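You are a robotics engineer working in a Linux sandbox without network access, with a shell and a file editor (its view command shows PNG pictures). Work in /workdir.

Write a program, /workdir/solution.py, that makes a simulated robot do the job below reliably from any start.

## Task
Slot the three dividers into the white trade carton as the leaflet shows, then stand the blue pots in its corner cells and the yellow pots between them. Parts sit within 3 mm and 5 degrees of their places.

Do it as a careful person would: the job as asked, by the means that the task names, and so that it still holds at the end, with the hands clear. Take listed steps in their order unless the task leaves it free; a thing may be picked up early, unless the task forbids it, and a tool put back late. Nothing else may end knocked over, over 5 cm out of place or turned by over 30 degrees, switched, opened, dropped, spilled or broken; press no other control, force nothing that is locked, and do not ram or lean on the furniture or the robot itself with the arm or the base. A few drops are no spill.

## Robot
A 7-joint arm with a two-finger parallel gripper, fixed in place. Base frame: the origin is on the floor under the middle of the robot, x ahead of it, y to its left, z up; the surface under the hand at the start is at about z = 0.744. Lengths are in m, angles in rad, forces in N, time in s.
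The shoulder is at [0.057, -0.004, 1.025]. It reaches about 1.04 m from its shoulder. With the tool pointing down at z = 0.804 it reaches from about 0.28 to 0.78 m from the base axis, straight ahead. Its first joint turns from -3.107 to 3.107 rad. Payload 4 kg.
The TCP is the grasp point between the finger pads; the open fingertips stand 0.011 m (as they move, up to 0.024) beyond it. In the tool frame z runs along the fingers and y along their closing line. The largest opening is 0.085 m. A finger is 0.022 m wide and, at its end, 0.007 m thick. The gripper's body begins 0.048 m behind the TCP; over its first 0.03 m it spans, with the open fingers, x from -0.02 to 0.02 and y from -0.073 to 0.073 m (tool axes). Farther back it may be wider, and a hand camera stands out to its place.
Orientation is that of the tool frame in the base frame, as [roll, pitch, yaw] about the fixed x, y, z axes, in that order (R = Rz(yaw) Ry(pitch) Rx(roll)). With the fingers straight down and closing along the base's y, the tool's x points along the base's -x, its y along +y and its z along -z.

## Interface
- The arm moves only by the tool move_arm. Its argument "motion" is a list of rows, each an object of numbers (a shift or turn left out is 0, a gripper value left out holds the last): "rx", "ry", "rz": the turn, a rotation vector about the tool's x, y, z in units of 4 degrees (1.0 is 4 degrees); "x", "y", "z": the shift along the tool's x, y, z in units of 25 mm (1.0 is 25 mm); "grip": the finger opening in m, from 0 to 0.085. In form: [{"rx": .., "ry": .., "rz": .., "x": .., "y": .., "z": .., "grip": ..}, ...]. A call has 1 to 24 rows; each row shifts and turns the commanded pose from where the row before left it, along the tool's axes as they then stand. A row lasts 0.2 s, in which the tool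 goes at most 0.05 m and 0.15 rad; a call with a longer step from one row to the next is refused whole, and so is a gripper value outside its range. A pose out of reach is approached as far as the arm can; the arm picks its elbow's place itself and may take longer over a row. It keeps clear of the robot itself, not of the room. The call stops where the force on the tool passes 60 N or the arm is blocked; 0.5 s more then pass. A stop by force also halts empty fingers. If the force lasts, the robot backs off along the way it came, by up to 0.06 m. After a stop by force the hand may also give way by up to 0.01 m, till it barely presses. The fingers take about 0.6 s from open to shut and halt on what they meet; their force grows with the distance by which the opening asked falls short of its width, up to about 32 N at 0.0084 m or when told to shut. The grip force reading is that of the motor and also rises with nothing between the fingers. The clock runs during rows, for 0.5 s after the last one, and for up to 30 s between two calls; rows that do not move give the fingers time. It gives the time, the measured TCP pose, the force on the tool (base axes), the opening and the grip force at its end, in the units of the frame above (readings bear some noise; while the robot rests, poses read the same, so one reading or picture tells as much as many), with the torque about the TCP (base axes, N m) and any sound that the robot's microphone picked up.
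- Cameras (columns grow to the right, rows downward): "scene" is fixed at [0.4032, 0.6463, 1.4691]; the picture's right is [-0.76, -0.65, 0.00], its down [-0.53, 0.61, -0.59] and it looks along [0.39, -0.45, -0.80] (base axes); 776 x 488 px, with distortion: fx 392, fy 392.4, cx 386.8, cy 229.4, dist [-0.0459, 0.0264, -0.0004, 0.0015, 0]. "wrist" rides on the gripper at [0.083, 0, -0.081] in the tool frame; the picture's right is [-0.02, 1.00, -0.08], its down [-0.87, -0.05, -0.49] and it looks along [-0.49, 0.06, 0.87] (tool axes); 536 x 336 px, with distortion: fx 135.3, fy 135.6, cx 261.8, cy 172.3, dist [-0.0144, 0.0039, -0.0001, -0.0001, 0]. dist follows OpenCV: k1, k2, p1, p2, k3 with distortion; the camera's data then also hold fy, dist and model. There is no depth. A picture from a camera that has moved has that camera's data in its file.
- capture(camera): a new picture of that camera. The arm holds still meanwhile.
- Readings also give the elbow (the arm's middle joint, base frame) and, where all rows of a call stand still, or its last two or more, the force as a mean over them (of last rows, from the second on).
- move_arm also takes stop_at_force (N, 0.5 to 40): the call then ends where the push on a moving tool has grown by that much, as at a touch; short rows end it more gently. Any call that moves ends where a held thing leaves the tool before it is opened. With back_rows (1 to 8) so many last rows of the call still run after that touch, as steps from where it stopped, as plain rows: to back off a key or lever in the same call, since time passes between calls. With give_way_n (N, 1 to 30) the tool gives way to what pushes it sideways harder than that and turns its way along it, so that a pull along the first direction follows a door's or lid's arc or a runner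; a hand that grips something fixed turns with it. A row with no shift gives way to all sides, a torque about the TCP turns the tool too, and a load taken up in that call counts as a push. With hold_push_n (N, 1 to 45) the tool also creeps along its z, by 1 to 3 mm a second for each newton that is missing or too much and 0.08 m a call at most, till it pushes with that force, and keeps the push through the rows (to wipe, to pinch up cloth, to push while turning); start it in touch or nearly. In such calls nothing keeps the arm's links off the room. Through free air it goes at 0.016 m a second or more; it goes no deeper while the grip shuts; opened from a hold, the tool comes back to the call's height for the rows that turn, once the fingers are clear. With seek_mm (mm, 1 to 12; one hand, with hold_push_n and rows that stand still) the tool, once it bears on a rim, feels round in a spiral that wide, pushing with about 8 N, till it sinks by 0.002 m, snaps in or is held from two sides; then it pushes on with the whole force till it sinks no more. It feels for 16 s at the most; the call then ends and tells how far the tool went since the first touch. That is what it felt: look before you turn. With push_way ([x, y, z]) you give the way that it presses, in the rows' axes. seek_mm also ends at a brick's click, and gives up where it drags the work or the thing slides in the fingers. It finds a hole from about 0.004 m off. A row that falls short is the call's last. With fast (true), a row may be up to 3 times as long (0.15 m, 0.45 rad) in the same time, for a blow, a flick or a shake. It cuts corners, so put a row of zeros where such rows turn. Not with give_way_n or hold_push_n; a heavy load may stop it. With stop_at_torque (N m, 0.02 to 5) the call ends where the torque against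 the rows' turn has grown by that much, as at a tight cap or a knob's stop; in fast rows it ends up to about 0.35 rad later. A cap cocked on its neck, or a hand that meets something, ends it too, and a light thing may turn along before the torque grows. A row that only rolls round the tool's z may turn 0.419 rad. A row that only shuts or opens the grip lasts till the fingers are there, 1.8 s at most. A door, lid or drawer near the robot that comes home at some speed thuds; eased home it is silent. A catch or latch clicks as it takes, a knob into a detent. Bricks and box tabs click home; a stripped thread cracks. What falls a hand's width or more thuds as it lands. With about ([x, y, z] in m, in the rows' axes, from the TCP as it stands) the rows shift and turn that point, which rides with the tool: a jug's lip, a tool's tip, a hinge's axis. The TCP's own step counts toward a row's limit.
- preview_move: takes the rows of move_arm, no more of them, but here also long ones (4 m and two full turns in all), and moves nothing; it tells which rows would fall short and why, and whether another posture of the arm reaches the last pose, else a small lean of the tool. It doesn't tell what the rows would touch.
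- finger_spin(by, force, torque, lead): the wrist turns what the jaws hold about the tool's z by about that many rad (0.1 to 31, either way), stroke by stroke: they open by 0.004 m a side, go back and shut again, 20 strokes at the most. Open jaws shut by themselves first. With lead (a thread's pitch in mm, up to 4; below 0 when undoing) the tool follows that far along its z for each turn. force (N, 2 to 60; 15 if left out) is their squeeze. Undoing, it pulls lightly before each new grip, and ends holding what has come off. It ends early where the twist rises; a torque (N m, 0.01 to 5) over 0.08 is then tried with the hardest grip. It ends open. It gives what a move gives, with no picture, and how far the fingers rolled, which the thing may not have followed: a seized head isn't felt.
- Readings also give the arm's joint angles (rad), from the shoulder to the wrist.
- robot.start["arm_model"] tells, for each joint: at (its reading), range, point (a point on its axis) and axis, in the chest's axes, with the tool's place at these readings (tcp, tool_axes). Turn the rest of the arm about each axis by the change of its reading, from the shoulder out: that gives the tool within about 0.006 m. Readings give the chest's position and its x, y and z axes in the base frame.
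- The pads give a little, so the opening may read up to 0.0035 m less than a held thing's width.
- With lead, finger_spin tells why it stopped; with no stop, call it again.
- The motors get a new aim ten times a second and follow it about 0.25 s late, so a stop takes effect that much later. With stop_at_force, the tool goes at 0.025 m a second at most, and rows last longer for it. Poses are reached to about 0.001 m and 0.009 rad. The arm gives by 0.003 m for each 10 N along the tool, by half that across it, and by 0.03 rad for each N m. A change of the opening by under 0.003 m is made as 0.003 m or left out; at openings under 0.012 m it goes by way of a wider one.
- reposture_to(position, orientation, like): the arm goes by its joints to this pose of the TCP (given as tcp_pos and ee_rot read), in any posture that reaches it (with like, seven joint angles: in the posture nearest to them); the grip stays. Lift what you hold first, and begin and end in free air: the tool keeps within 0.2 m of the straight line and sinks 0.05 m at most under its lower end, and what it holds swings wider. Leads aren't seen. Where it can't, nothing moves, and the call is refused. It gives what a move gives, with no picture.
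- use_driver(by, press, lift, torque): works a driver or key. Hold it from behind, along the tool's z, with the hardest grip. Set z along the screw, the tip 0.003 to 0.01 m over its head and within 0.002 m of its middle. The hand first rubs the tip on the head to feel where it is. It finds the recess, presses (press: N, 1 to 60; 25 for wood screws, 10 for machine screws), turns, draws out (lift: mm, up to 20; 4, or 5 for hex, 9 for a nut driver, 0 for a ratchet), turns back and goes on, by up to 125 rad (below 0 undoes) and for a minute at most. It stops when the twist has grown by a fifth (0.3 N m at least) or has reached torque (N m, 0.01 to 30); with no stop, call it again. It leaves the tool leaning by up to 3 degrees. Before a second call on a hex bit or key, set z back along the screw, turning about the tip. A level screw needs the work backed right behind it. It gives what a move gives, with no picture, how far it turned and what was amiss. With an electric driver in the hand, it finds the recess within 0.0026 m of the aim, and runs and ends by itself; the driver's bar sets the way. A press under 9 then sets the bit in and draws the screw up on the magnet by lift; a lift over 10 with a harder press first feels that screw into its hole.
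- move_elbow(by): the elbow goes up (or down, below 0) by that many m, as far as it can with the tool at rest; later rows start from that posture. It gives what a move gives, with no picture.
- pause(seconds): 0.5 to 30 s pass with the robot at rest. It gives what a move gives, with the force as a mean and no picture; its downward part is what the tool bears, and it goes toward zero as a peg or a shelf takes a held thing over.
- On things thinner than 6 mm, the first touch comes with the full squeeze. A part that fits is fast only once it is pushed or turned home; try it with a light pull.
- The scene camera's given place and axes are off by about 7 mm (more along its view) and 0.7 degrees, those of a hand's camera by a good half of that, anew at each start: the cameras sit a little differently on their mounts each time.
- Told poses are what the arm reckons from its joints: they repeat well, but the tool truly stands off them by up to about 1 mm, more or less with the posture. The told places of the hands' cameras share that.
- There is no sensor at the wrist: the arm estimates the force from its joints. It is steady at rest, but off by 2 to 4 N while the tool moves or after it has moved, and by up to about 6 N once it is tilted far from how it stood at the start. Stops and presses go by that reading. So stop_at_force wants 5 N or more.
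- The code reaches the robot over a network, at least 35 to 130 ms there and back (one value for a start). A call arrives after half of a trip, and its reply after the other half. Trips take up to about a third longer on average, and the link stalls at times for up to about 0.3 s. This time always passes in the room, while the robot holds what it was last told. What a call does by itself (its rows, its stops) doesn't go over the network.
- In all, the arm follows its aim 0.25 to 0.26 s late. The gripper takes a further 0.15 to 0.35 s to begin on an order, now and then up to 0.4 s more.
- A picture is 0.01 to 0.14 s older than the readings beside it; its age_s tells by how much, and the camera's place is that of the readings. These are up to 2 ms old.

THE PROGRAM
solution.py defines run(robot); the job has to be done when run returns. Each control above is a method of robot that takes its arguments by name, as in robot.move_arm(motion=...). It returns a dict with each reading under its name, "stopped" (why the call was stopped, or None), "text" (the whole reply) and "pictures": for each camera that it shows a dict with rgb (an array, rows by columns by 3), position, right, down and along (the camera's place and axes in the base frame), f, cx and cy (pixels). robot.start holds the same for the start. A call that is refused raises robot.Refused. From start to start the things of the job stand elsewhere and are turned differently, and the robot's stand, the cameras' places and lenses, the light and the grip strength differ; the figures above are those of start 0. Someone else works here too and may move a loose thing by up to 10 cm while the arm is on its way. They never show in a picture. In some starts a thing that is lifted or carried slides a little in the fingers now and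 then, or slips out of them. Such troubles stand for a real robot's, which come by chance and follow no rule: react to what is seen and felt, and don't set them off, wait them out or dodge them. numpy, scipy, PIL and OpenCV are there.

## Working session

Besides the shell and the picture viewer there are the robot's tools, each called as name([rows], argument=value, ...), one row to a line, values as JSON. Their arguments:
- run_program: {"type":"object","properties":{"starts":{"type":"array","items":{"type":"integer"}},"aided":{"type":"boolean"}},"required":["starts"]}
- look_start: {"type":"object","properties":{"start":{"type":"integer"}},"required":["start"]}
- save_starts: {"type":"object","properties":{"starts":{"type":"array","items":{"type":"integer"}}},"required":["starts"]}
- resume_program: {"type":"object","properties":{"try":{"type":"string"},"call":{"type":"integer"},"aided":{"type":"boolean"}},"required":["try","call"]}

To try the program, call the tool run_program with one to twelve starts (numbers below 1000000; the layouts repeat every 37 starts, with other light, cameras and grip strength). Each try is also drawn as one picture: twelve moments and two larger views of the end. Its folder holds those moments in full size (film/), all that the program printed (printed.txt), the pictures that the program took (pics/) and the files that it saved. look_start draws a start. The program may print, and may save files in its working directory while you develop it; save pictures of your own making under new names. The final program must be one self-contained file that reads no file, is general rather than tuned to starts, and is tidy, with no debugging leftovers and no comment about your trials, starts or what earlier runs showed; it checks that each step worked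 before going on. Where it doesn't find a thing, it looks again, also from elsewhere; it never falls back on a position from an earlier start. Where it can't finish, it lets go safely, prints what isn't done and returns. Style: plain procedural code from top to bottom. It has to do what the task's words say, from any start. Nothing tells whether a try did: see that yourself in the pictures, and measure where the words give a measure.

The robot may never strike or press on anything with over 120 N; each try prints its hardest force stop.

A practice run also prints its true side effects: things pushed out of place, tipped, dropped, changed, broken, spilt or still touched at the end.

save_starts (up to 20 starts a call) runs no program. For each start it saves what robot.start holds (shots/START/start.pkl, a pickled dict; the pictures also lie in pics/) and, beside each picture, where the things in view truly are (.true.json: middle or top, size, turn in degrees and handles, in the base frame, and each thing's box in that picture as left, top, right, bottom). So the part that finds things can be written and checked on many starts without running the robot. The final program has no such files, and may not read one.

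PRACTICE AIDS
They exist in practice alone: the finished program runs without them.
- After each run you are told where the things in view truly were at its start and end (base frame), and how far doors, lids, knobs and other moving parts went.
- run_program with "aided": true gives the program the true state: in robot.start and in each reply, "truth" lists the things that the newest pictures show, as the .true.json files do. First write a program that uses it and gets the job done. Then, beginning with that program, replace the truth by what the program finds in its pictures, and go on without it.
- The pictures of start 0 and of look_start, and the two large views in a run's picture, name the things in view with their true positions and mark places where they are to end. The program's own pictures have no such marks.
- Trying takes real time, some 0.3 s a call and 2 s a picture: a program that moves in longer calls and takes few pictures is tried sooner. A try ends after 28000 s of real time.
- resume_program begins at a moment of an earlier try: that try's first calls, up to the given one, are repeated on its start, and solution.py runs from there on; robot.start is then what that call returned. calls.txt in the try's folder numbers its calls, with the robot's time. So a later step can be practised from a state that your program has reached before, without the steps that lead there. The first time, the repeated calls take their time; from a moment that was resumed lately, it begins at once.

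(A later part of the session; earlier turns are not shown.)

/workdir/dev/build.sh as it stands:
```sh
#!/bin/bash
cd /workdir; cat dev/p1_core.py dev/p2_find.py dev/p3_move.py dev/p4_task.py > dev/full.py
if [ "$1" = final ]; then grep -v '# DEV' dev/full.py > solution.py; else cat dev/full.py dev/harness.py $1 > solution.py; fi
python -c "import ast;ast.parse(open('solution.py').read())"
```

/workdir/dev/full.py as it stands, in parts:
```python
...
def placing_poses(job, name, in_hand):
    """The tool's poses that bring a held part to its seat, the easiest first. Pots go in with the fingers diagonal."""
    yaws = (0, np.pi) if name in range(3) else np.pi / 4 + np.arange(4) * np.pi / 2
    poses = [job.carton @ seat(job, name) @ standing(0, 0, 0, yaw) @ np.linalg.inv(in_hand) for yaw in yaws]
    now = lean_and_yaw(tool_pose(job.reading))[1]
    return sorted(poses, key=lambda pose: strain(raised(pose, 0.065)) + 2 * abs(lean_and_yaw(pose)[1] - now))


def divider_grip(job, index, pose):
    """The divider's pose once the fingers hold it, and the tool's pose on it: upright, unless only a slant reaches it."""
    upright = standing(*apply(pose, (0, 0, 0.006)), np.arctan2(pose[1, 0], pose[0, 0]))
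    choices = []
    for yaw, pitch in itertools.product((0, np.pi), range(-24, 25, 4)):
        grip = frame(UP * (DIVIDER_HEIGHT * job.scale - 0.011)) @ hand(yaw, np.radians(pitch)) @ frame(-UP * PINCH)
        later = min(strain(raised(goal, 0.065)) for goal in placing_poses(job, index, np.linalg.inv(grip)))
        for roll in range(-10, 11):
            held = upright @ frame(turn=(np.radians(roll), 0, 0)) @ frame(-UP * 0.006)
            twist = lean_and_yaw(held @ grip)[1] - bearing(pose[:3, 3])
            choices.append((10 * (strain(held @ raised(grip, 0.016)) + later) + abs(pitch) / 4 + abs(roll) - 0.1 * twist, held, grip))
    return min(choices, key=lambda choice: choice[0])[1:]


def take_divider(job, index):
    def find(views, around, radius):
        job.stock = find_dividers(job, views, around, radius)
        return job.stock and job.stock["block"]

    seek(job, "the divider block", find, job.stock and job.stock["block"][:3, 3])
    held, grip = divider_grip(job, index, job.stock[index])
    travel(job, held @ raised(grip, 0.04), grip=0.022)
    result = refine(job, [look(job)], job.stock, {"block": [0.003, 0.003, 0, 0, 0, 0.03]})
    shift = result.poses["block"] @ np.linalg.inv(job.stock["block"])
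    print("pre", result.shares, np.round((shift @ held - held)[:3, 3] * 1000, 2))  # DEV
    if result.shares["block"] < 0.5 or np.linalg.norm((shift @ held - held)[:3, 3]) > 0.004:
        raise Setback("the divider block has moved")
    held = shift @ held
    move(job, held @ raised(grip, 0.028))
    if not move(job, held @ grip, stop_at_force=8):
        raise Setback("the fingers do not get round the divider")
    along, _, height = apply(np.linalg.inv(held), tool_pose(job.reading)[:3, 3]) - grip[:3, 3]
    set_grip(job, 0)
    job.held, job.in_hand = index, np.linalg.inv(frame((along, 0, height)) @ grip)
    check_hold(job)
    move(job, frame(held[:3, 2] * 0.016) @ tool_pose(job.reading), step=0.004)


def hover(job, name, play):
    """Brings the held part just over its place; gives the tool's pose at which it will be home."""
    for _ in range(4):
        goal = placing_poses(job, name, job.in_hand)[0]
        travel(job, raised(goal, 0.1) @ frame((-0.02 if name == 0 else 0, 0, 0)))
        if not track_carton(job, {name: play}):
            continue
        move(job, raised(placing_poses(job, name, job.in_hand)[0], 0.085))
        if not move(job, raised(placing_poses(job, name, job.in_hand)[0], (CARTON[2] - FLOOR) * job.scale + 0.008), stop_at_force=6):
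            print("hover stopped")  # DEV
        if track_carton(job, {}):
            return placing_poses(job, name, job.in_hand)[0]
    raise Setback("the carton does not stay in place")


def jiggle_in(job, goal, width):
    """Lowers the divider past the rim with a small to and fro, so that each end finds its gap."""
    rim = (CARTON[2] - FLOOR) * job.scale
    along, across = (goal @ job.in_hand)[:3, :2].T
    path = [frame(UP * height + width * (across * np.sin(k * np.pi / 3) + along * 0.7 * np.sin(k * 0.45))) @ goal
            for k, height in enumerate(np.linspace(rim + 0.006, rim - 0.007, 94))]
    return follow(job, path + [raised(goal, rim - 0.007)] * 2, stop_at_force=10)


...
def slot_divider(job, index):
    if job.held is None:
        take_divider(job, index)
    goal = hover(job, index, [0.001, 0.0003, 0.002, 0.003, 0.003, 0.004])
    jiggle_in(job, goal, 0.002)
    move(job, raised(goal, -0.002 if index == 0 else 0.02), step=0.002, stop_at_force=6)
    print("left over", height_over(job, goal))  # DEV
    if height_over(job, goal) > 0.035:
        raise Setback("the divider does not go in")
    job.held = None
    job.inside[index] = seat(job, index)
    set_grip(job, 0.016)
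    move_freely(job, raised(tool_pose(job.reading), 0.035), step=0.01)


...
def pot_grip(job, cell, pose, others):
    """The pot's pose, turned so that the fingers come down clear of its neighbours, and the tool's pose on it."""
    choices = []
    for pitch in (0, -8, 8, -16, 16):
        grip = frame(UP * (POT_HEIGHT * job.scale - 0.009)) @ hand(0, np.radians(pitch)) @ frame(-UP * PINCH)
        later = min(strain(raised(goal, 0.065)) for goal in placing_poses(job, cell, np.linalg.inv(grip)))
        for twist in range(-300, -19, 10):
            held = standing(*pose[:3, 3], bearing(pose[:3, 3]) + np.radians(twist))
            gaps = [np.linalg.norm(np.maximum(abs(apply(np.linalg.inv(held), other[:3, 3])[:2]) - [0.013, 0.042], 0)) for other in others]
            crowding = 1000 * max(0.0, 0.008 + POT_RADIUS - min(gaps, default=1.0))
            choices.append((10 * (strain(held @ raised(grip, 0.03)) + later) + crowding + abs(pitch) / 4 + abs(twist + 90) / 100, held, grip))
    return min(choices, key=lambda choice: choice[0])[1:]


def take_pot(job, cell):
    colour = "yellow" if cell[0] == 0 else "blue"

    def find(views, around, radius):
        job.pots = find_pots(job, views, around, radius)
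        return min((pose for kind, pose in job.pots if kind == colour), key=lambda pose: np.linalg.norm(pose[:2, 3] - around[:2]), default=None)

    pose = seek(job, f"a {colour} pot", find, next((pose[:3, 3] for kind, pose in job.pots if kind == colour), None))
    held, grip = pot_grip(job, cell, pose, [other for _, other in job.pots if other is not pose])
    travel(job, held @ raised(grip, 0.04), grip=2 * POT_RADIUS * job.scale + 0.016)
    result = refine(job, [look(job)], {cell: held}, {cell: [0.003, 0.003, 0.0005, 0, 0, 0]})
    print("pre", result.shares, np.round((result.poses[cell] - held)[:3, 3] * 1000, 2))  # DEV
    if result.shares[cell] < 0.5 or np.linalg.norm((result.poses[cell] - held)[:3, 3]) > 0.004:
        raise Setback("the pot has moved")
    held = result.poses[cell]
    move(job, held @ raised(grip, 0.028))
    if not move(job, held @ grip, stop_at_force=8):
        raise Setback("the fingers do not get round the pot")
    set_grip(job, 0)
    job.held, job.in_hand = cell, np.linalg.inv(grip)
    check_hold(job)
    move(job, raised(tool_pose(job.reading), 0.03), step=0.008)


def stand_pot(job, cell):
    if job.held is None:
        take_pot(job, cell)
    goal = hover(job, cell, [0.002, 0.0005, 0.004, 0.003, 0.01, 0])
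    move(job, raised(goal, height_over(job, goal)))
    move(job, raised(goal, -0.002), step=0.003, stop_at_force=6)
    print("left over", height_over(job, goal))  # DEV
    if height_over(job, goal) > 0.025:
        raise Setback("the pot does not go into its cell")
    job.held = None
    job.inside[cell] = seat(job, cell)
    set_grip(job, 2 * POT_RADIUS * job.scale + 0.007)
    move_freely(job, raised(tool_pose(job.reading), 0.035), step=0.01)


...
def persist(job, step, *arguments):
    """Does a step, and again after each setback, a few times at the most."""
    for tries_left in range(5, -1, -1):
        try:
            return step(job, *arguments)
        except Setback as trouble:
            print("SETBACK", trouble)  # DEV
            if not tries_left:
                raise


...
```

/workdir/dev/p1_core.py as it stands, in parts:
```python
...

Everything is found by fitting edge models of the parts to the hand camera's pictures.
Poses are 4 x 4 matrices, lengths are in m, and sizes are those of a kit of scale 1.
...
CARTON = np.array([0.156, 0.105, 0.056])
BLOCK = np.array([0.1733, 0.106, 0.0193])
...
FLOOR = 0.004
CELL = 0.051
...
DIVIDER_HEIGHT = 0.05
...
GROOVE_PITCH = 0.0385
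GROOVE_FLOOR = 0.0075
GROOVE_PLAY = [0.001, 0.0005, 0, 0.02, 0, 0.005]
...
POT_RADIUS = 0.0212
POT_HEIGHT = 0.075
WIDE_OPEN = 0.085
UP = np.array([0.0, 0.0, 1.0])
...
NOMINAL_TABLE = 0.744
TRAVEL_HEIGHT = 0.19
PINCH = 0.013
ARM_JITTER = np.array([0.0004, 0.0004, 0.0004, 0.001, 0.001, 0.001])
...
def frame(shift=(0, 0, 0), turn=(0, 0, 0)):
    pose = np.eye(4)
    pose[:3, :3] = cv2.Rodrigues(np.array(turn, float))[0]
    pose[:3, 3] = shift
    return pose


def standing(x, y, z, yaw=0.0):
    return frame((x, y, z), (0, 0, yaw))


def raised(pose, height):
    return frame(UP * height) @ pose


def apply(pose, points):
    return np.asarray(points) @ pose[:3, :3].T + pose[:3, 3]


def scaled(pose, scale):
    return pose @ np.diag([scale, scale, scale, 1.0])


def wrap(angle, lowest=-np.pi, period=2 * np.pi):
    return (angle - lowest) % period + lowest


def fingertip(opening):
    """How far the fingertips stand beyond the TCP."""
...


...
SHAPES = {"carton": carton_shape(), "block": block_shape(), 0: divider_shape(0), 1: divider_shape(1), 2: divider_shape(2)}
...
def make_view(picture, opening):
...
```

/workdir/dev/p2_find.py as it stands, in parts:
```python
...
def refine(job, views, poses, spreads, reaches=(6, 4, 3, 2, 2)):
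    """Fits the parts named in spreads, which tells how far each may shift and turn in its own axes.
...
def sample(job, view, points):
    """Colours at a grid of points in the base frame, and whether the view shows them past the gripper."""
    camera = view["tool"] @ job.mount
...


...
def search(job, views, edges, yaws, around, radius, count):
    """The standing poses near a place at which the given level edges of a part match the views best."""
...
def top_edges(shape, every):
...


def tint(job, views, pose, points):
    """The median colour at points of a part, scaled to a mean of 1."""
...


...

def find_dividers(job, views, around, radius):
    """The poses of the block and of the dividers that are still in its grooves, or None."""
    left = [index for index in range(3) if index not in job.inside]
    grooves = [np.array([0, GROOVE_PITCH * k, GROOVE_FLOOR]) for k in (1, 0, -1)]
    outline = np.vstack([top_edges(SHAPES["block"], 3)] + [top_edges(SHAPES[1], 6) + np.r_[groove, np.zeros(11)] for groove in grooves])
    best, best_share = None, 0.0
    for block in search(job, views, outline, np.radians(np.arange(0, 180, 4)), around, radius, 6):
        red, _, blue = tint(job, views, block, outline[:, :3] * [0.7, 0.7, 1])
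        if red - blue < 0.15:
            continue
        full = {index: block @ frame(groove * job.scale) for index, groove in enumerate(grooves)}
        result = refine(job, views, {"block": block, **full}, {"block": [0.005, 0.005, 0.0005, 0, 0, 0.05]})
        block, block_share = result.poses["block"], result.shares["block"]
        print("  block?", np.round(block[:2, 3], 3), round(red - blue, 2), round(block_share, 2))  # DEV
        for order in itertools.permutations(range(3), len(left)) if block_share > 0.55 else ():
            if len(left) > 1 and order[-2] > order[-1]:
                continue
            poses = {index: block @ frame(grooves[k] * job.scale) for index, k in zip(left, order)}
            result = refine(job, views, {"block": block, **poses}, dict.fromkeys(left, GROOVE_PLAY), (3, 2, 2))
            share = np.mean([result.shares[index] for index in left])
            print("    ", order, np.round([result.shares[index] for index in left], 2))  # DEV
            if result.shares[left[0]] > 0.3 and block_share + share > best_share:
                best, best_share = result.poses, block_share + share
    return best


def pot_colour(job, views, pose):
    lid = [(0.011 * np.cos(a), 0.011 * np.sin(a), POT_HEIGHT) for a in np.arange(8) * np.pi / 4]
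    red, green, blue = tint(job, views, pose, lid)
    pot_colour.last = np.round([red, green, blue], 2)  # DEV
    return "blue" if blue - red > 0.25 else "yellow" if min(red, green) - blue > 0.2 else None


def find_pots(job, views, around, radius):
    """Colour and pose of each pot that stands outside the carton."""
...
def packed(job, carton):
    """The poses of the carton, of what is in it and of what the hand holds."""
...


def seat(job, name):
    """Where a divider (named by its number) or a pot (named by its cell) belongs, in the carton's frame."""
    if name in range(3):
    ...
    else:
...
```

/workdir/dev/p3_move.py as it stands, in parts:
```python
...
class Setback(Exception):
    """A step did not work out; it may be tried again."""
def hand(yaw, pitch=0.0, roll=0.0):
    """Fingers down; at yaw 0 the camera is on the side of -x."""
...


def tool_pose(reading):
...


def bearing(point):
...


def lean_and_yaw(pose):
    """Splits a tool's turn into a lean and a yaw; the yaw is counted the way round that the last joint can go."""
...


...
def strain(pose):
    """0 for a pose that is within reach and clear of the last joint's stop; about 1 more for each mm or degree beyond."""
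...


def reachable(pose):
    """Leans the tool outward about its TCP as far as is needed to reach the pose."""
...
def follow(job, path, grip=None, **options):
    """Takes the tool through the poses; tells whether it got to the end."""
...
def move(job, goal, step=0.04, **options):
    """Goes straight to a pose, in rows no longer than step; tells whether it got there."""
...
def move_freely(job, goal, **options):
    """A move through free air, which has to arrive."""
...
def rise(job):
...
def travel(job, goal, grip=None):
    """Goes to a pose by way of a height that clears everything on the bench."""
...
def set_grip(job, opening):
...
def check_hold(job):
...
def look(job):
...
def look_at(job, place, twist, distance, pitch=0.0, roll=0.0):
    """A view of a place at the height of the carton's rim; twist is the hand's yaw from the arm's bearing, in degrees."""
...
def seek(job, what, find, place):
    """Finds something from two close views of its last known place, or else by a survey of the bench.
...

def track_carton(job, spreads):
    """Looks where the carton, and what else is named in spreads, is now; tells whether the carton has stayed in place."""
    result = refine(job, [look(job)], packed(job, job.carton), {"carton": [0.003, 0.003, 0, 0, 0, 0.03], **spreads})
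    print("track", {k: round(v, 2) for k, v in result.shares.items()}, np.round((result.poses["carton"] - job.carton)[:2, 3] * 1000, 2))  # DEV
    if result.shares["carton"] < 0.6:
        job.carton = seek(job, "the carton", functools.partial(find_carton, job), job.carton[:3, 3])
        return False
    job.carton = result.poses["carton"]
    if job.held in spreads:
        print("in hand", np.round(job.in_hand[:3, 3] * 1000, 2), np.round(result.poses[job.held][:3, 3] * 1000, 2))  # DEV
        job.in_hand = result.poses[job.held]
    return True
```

View /workdir/dev/c.png

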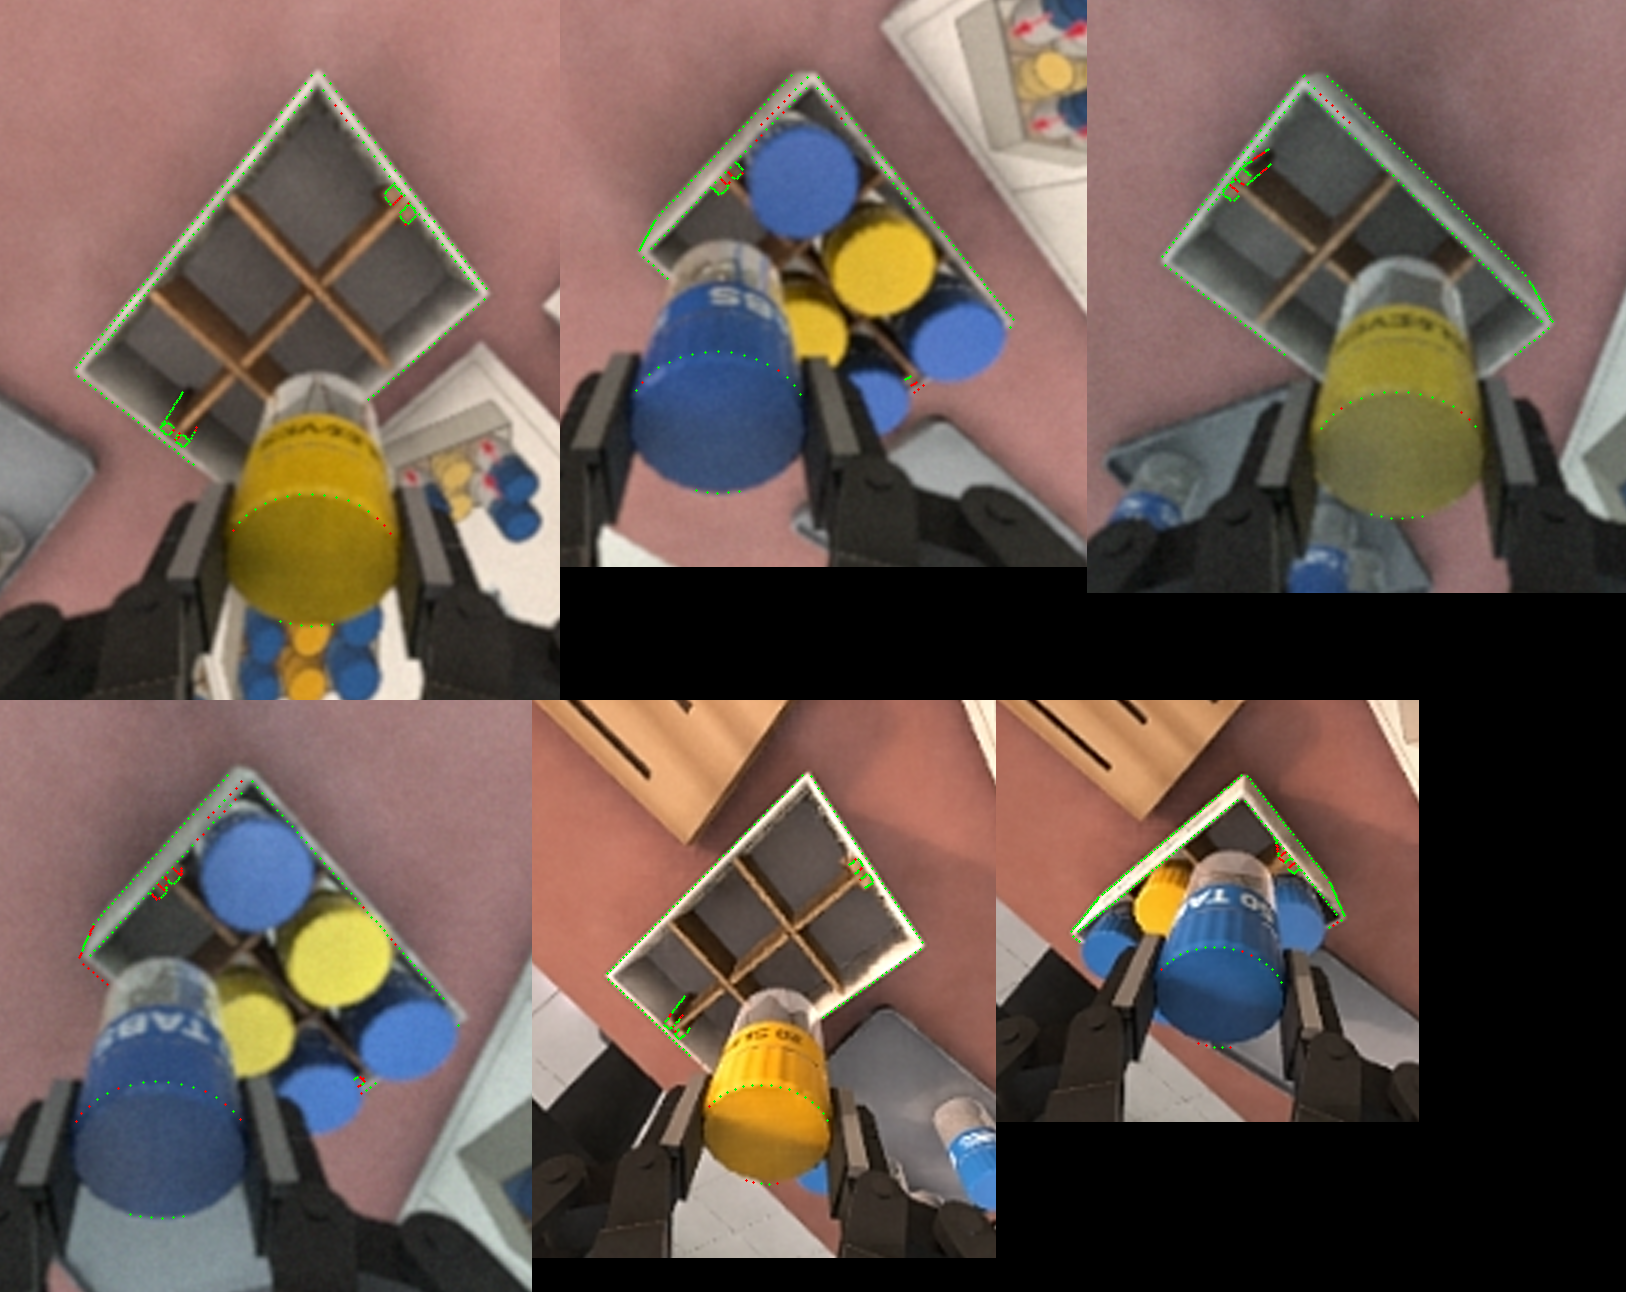

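```bash
cd /workdir; python - <<'E'
s=open('dev/p2_find.py').read()
a=s.index("def find_dividers");b=s.index("def pot_colour")
s=s[:a]+'''def find_block(job, views, around, radius):
    """The pose of the wooden block that holds the dividers, or None."""
    tops = [top_edges(SHAPES[1], 6) + np.r_[0, GROOVE_PITCH * k, GROOVE_FLOOR, np.zeros(11)] for k in (-1, 0, 1)]
    outline = np.vstack([top_edges(SHAPES["block"], 3)] + ([] if job.inside else tops))
    best, best_share = None, 0.66
    for pose in search(job, views, outline, np.radians(np.arange(0, 180, 4)), around, radius, 8):
        red, _, blue = tint(job, views, pose, outline[:, :3] * [0.7, 0.7, 1])
        if red - blue > 0.12:
            result = refine(job, views, {"block": pose}, {"block": [0.005, 0.005, 0.0005, 0, 0, 0.05]})
            print("  block?", np.round(pose[:2, 3], 3), round(red - blue, 2), round(result.shares["block"], 2))  # DEV
            if result.shares["block"] > best_share:
                best, best_share = result.poses["block"], result.shares["block"]
    return best


def stocked(job, views, block):
    """The poses of the block and of the dividers that belong in its grooves. The long groove is told by its ends."""
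    def roughness(pose):
        x, y = np.meshgrid(np.r_[-73:-62:2, 63:74:2] * 0.001, GROOVE_PITCH + np.arange(-6, 7) * 0.001)
        points = apply(scaled(pose, job.scale), np.dstack([x, y, np.full_like(x, BLOCK[2])]))
        patches = [sample(job, view, points) for view in views]
        return np.mean(np.concatenate([[0]] + [abs(np.diff(colour.mean(2), axis=0))[shown[1:] & shown[:-1]] for colour, shown in patches]))

    print("rough", roughness(block), roughness(block @ standing(0, 0, 0, np.pi)))  # DEV
    block = max(block, block @ standing(0, 0, 0, np.pi), key=roughness)
    return {"block": block, **{index: block @ frame(np.array([0, GROOVE_PITCH * (1 - index), GROOVE_FLOOR]) * job.scale)
                               for index in range(3) if index not in job.inside}}


'''+s[b:]
open('dev/p2_find.py','w').write(s)
s=open('dev/p3_move.py').read()
a=s.index("def track_carton")
s=s[:a]+'''def track_carton(job, view, spreads):
    """Notes where the carton, and what else is named in spreads, is now; gives the shares of their edges that were found."""
    result = refine(job, [view], packed(job, job.carton), {"carton": [0.003, 0.003, 0, 0, 0, 0.03]}, (8, 5, 3, 2))
    if result.shares["carton"] < 0.6:
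        job.carton = seek(job, "the carton", functools.partial(find_carton, job), job.carton[:3, 3])
        raise Setback("the carton does not stay in place")
    if spreads:
        result = refine(job, [view], packed(job, result.poses["carton"]), {"carton": [0.001, 0.001, 0, 0, 0, 0.01], **spreads}, (4, 3, 2, 2))
    print("track", {k: round(float(v), 2) for k, v in result.shares.items()}, np.round((result.poses["carton"] - job.carton)[:2, 3] * 1000, 2))  # DEV
    job.carton = result.poses["carton"]
    for name in spreads:
        if name == job.held:
            print("in hand", np.round(job.in_hand[:3, 3] * 1000, 2), np.round(result.poses[job.held][:3, 3] * 1000, 2))  # DEV
            job.in_hand = result.poses[name]
        else:
            job.inside[name] = np.linalg.inv(job.carton) @ result.poses[name]
    return result.shares
'''
open('dev/p3_move.py','w').write(s)
E
cat > dev/p4_task.py <<'E'


# ---------------------------------------------------------------- taking and placing

def placing_poses(job, name, in_hand):
    """The tool's poses that bring a held part to its seat, the easiest first. Pots go in with the fingers diagonal."""
    yaws = (0, np.pi) if name in range(3) else np.pi / 4 + np.arange(4) * np.pi / 2
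    poses = [job.carton @ seat(job, name) @ standing(0, 0, 0, yaw) @ np.linalg.inv(in_hand) for yaw in yaws]
    now = lean_and_yaw(tool_pose(job.reading))[1]
    return sorted(poses, key=lambda pose: strain(raised(pose, 0.065)) + 0.5 * abs(lean_and_yaw(pose)[1] - now))


def height_over(job, goal):
    return job.reading["tcp_pos"][2] - goal[2, 3]


def grasp(job, name, pose, grip):
    """Lowers the open fingers round a part and shuts them; grip is the tool's pose in the part's frame."""
    move(job, pose @ raised(grip, 0.034))
    if not move(job, pose @ raised(grip, 0.004), step=0.004, stop_at_force=7):
        move(job, pose @ raised(grip, 0.04))
        raise Setback("the fingers do not get round the part")
    move(job, pose @ grip)
    set_grip(job, 0)
    along, _, height = apply(np.linalg.inv(pose), job.reading["tcp_pos"]) - grip[:3, 3]
    job.held, job.in_hand, job.taken_from = name, np.linalg.inv(frame((along, 0, height)) @ grip), pose @ grip
    check_hold(job)


def release(job, opening):
    job.held = None
    set_grip(job, opening)
    move(job, raised(tool_pose(job.reading), 0.04), step=0.008)


def hover(job, name):
    """Brings the held part just over its place; gives the tool's pose at which it will be home."""
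    rim = (CARTON[2] - FLOOR) * job.scale
    goal = placing_poses(job, name, job.in_hand)[0]
    # Drawn back a little, the long divider's end shows against the white floor rather than against the brown ribs.
    travel(job, raised(goal, rim + 0.05) @ frame((-0.02 if name == 0 else 0, 0, 0)))
    track_carton(job, look(job), {name: [0.001, 0.0003, 0.002, 0.003, 0.003, 0.004]} if name in range(3) else {})
    goal = placing_poses(job, name, job.in_hand)[0]
    move(job, reachable(raised(goal, rim + 0.045)))
    if not move(job, raised(goal, rim + 0.008), step=0.004, stop_at_force=6):
        print("NOTE hover stopped", height_over(job, goal) - rim)  # DEV
        job.in_hand = job.in_hand @ frame(-UP * np.clip(height_over(job, goal) - rim + 0.003, 0, 0.02))
        raise Setback("the part meets something over the carton")
    track_carton(job, look(job), {})
    return placing_poses(job, name, job.in_hand)[0]


def inspect(job, name, twist, spread):
    """Looks at a part in the carton; gives its pose relative to its seat, or None where it does not show there."""
    rise(job)
    job.inside[name] = seat(job, name)
    shares = track_carton(job, look_at(job, (job.carton @ seat(job, name))[:3, 3], twist, 0.17), {name: spread})
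    offset = np.linalg.inv(seat(job, name)) @ job.inside[name]
    print("inspect", name, np.round(offset[:3, 3] * 1000, 2), np.round(np.degrees(offset[1, 0]), 1), round(shares[name], 2))  # DEV
    return offset if shares[name] > 0.45 else None


def present_twist(job):
    here = tool_pose(job.reading)
    return np.clip(np.degrees(lean_and_yaw(here)[1] - bearing(here[:3, 3])), -300, -30)


# ---------------------------------------------------------------- dividers

def divider_grip(job, index, pose):
    """The divider's pose once the fingers hold it, and the tool's pose on it: upright, unless only a slant reaches it."""
    upright = standing(*apply(pose, (0, 0, 0.006)), np.arctan2(pose[1, 0], pose[0, 0]))
    choices = []
    for yaw, pitch in itertools.product((0, np.pi), range(-24, 25, 4)):
        grip = frame(UP * (DIVIDER_HEIGHT * job.scale - PINCH_DEPTHS[index])) @ hand(yaw, np.radians(pitch)) @ frame(-UP * PINCH)
        later = min(strain(raised(goal, 0.065)) for goal in placing_poses(job, index, np.linalg.inv(grip)))
        for roll in range(-10, 11):
            held = upright @ frame(turn=(np.radians(roll), 0, 0)) @ frame(-UP * 0.006)
            twist = lean_and_yaw(held @ grip)[1] - bearing(pose[:3, 3])
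            choices.append((10 * (strain(held @ raised(grip, 0.05)) + later) + abs(pitch) / 4 + 2 * abs(roll) - 0.1 * twist, held, grip))
    return min(choices, key=lambda choice: choice[0])[1:]


def find_stock(job):
    """Finds the block and looks at its dividers from both sides; gives the views and the poses."""
    job.block = seek(job, "the divider block", functools.partial(find_block, job), None if job.block is None else job.block[:3, 3])
    views = []
    across = np.arctan2(job.block[1, 1], job.block[0, 1])
    for yaw in wrap(across, bearing(job.block[:3, 3]) - np.radians(195), np.pi) + np.array([0, np.pi]):
        yaw = bearing(job.block[:3, 3]) + np.clip(wrap(yaw - bearing(job.block[:3, 3]), np.radians(-345)), *np.radians([-315, -15]))
        move_freely(job, reachable(frame(job.block[:3, 3] + UP * 0.14) @ hand(yaw)))
        views.append(look(job))
    poses = stocked(job, views, job.block)
    result = refine(job, views, poses, {"block": [0.003, 0.003, 0.0005, 0, 0, 0.03]})
    if result.shares["block"] < 0.6:
        raise Setback("the divider block does not stay in place")
    poses = stocked(job, views, result.poses["block"])
    return refine(job, views, poses, {index: GROOVE_PLAY for index in range(3) if index in poses}, (4, 3, 2, 2))


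def take_divider(job, index):
    stock = find_stock(job)
    print("stock", {k: round(float(v), 2) for k, v in stock.shares.items()})  # DEV
    held, grip = divider_grip(job, index, stock.poses[index])
    travel(job, held @ raised(grip, 0.05), grip=0.024)
    result = refine(job, [look(job)], stock.poses, {"block": [0.003, 0.003, 0, 0, 0, 0.03]})
    shift = result.poses["block"] @ np.linalg.inv(stock.poses["block"])
    print("pre", result.shares, np.round((shift @ held - held)[:3, 3] * 1000, 2))  # DEV
    if result.shares["block"] < 0.6 or np.linalg.norm((shift @ held - held)[:3, 3]) > 0.004:
        raise Setback("the divider block does not stay in place")
    grasp(job, index, shift @ held, grip)
    move(job, shift @ held @ raised(grip, 0.05), step=0.008)


def jiggle_in(job, goal):
    """Lowers the divider past the rim with a small to and fro, so that each end finds its gap."""
    rim = (CARTON[2] - FLOOR) * job.scale
    along, across = (goal @ job.in_hand)[:3, :2].T
    path = [frame(UP * height + 0.002 * across * np.sin(k * np.pi / 3) + 0.0015 * along * np.sin(k * 0.45)) @ goal
            for k, height in enumerate(np.linspace(rim + 0.006, rim - 0.008, 94))]
    return follow(job, path + [raised(goal, rim - 0.008)] * 2, stop_at_force=10)


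def press_home(job, index):
    """Presses on the divider's middle with the shut fingertips, which also tells how high it stands."""
    touch = np.linalg.inv(frame(UP * (DIVIDER_HEIGHT * job.scale + fingertip(0))) @ hand(0))
    goal = placing_poses(job, index, touch)[0]
    set_grip(job, 0)
    move(job, raised(goal, 0.035))
    for force in (6, 12, 20):
        move(job, raised(goal, -0.004), step=0.003, stop_at_force=force)
        proud = height_over(job, goal)
        print("proud", proud)  # DEV
        move(job, raised(goal, proud + 0.01))
        if proud < 0.001:
            break


def straighten(job, index):
    """Pinches one half of a short divider, which turns it square to the long one."""
    grip = frame((CELL / 2 * job.scale, 0, DIVIDER_HEIGHT * job.scale + fingertip(0) - 0.008)) @ hand(0)
    goal = placing_poses(job, index, np.linalg.inv(grip))[0]
    travel(job, raised(goal, 0.025), grip=0.024)
    move(job, raised(goal, 0.02))
    if move(job, goal, step=0.003, stop_at_force=6):
        set_grip(job, 0)
    release(job, 0.016)


def slot_divider(job, index):
    if index not in job.inside:
        if job.held is None:
            take_divider(job, index)
        goal = hover(job, index)
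        jiggle_in(job, goal)
        move(job, raised(goal, -0.003), step=0.002, stop_at_force=6)
        print("left over", height_over(job, goal))  # DEV
        if height_over(job, goal) > 0.032:
            raise Setback("the divider does not go in")
        track_carton(job, look(job), {})
        job.inside[index] = seat(job, index)
        release(job, 0.016)
        press_home(job, index)
    offset = inspect(job, index, present_twist(job), [0.0005, 0.0005, 0.001, 0.01, 0.003, 0.05])
    if offset is None:
        raise Setback("the divider is not in its place")
    if abs(offset[1, 0]) > np.radians(2):
        straighten(job, index)
        raise Setback("the divider is askew")


# ---------------------------------------------------------------- pots

def pot_grip(job, cell, pose, yaws, others):
    """The pot's pose, turned so that the fingers come down clear of its neighbours, and the tool's pose on it."""
    choices = []
    for pitch in (0, -8, 8, -16, 16):
        grip = frame(UP * (POT_HEIGHT * job.scale - 0.008)) @ hand(0, np.radians(pitch)) @ frame(-UP * PINCH)
        later = min(strain(raised(goal, 0.08)) for goal in placing_poses(job, cell, np.linalg.inv(grip)))
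        for held in (standing(*pose[:3, 3], yaw) for yaw in yaws):
            gaps = [np.linalg.norm(np.maximum(abs(apply(np.linalg.inv(held), other[:3, 3])[:2]) - [0.013, 0.042], 0)) for other in others]
            crowding = 1000 * max(0.0, 0.008 + POT_RADIUS - min(gaps, default=1.0))
            twist = lean_and_yaw(held @ grip)[1] - bearing(pose[:3, 3])
            choices.append((10 * (strain(held @ raised(grip, 0.05)) + later) + crowding + abs(pitch) / 4 + abs(twist + 2) / 2, held, grip))
    return min(choices, key=lambda choice: choice[0])[1:]


def take_pot(job, cell):
    colour = "yellow" if cell[0] == 0 else "blue"

    def find(views, around, radius):
        job.pots = find_pots(job, views, around, radius)
        return min((pose for kind, pose in job.pots if kind == colour), key=lambda pose: np.linalg.norm(pose[:2, 3] - around[:2]), default=None)

    pose = seek(job, f"a {colour} pot", find, next((pose[:3, 3] for kind, pose in job.pots if kind == colour), None))
    job.pots = [pot for pot in job.pots if pot[1] is not pose]
    held, grip = pot_grip(job, cell, pose, np.radians(np.arange(0, 360, 10)), [other for _, other in job.pots])
    travel(job, held @ raised(grip, 0.045), grip=2 * POT_RADIUS * job.scale + 0.016)
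    result = refine(job, [look(job)], {cell: held}, {cell: [0.003, 0.003, 0.0005, 0, 0, 0]})
    print("pre", result.shares, np.round((result.poses[cell] - held)[:3, 3] * 1000, 2))  # DEV
    if result.shares[cell] < 0.45 or np.linalg.norm((result.poses[cell] - held)[:3, 3]) > 0.004:
        raise Setback("the pot does not stay in place")
    grasp(job, cell, result.poses[cell], grip)
    move(job, raised(tool_pose(job.reading), 0.05), step=0.008)


def set_pot_down(job, cell, goal):
    move(job, raised(goal, height_over(job, goal)))
    if move(job, raised(goal, 0.006), step=0.004, stop_at_force=6):
        move(job, raised(goal, 0.005))
        move(job, raised(goal, -0.002), step=0.002, stop_at_force=6)
    print("left over", height_over(job, goal))  # DEV
    if height_over(job, goal) > 0.025:
        raise Setback("the pot does not go into its cell")
    job.inside[cell] = seat(job, cell)
    release(job, 2 * POT_RADIUS * job.scale + 0.008)


def centre_pot(job, cell):
    """Takes hold of a pot in its cell again and sets it down in the middle."""
    diagonals = np.arctan2(job.carton[1, 0], job.carton[0, 0]) + np.pi / 4 + np.arange(4) * np.pi / 2
    held, grip = pot_grip(job, cell, job.carton @ job.inside[cell], diagonals, [])
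    travel(job, held @ raised(grip, 0.045), grip=2 * POT_RADIUS * job.scale + 0.008)
    grasp(job, cell, held, grip)
    move(job, held @ raised(grip, 0.008), step=0.004)
    set_pot_down(job, cell, placing_poses(job, cell, job.in_hand)[0])


def stand_pot(job, cell):
    if cell not in job.inside:
        if job.held is None:
            take_pot(job, cell)
        set_pot_down(job, cell, hover(job, cell))
    offset = inspect(job, cell, present_twist(job), [0.003, 0.003, 0.0005, 0, 0, 0])
    if offset is None:
        raise Setback("the pot is not in its place")
    if np.linalg.norm(offset[:2, 3]) > 0.002:
        centre_pot(job, cell)
        raise Setback("the pot is off the middle of its cell")


# ---------------------------------------------------------------- the job

def persist(job, step, *arguments):
    """Does a step, and again after each setback, a few times at the most."""
    for tries_left in range(5, -1, -1):
        try:
            return step(job, *arguments)
        except Setback as trouble:
            print("SETBACK", arguments, trouble)  # DEV
            if not tries_left:
                raise


def run(robot):
    mount = np.linalg.inv(tool_pose(robot.start)) @ make_view(robot.start["pictures"]["wrist"], WIDE_OPEN)["camera"]
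    job = SimpleNamespace(robot=robot, reading=robot.start, told_mount=mount, mount=mount, scale=1.0, table=NOMINAL_TABLE,
                          gauged=False, carton=None, block=None, pots=[], inside={}, held=None, in_hand=None, taken_from=None)
    run.job = job  # DEV
    job.reading = robot.reposture_to(position=[0.52, 0.12, 1.05], orientation=[np.pi, 0, np.pi], like=[-0.25, 0.55, -0.9, 1.35, 0.4, 1.4, 2.5])
    persist(job, gauge)
    for index in range(3):
        persist(job, slot_divider, index)
    for cell in itertools.product((0, -1, 1), (-0.5, 0.5)):
        persist(job, stand_pot, cell)
    rise(job)
E
sed -i 's/^PINCH = 0.013/PINCH = 0.013\nPINCH_DEPTHS = (0.017, 0.012, 0.012)/' dev/p1_core.py; dev/build.sh
```

```text
(no output)
```

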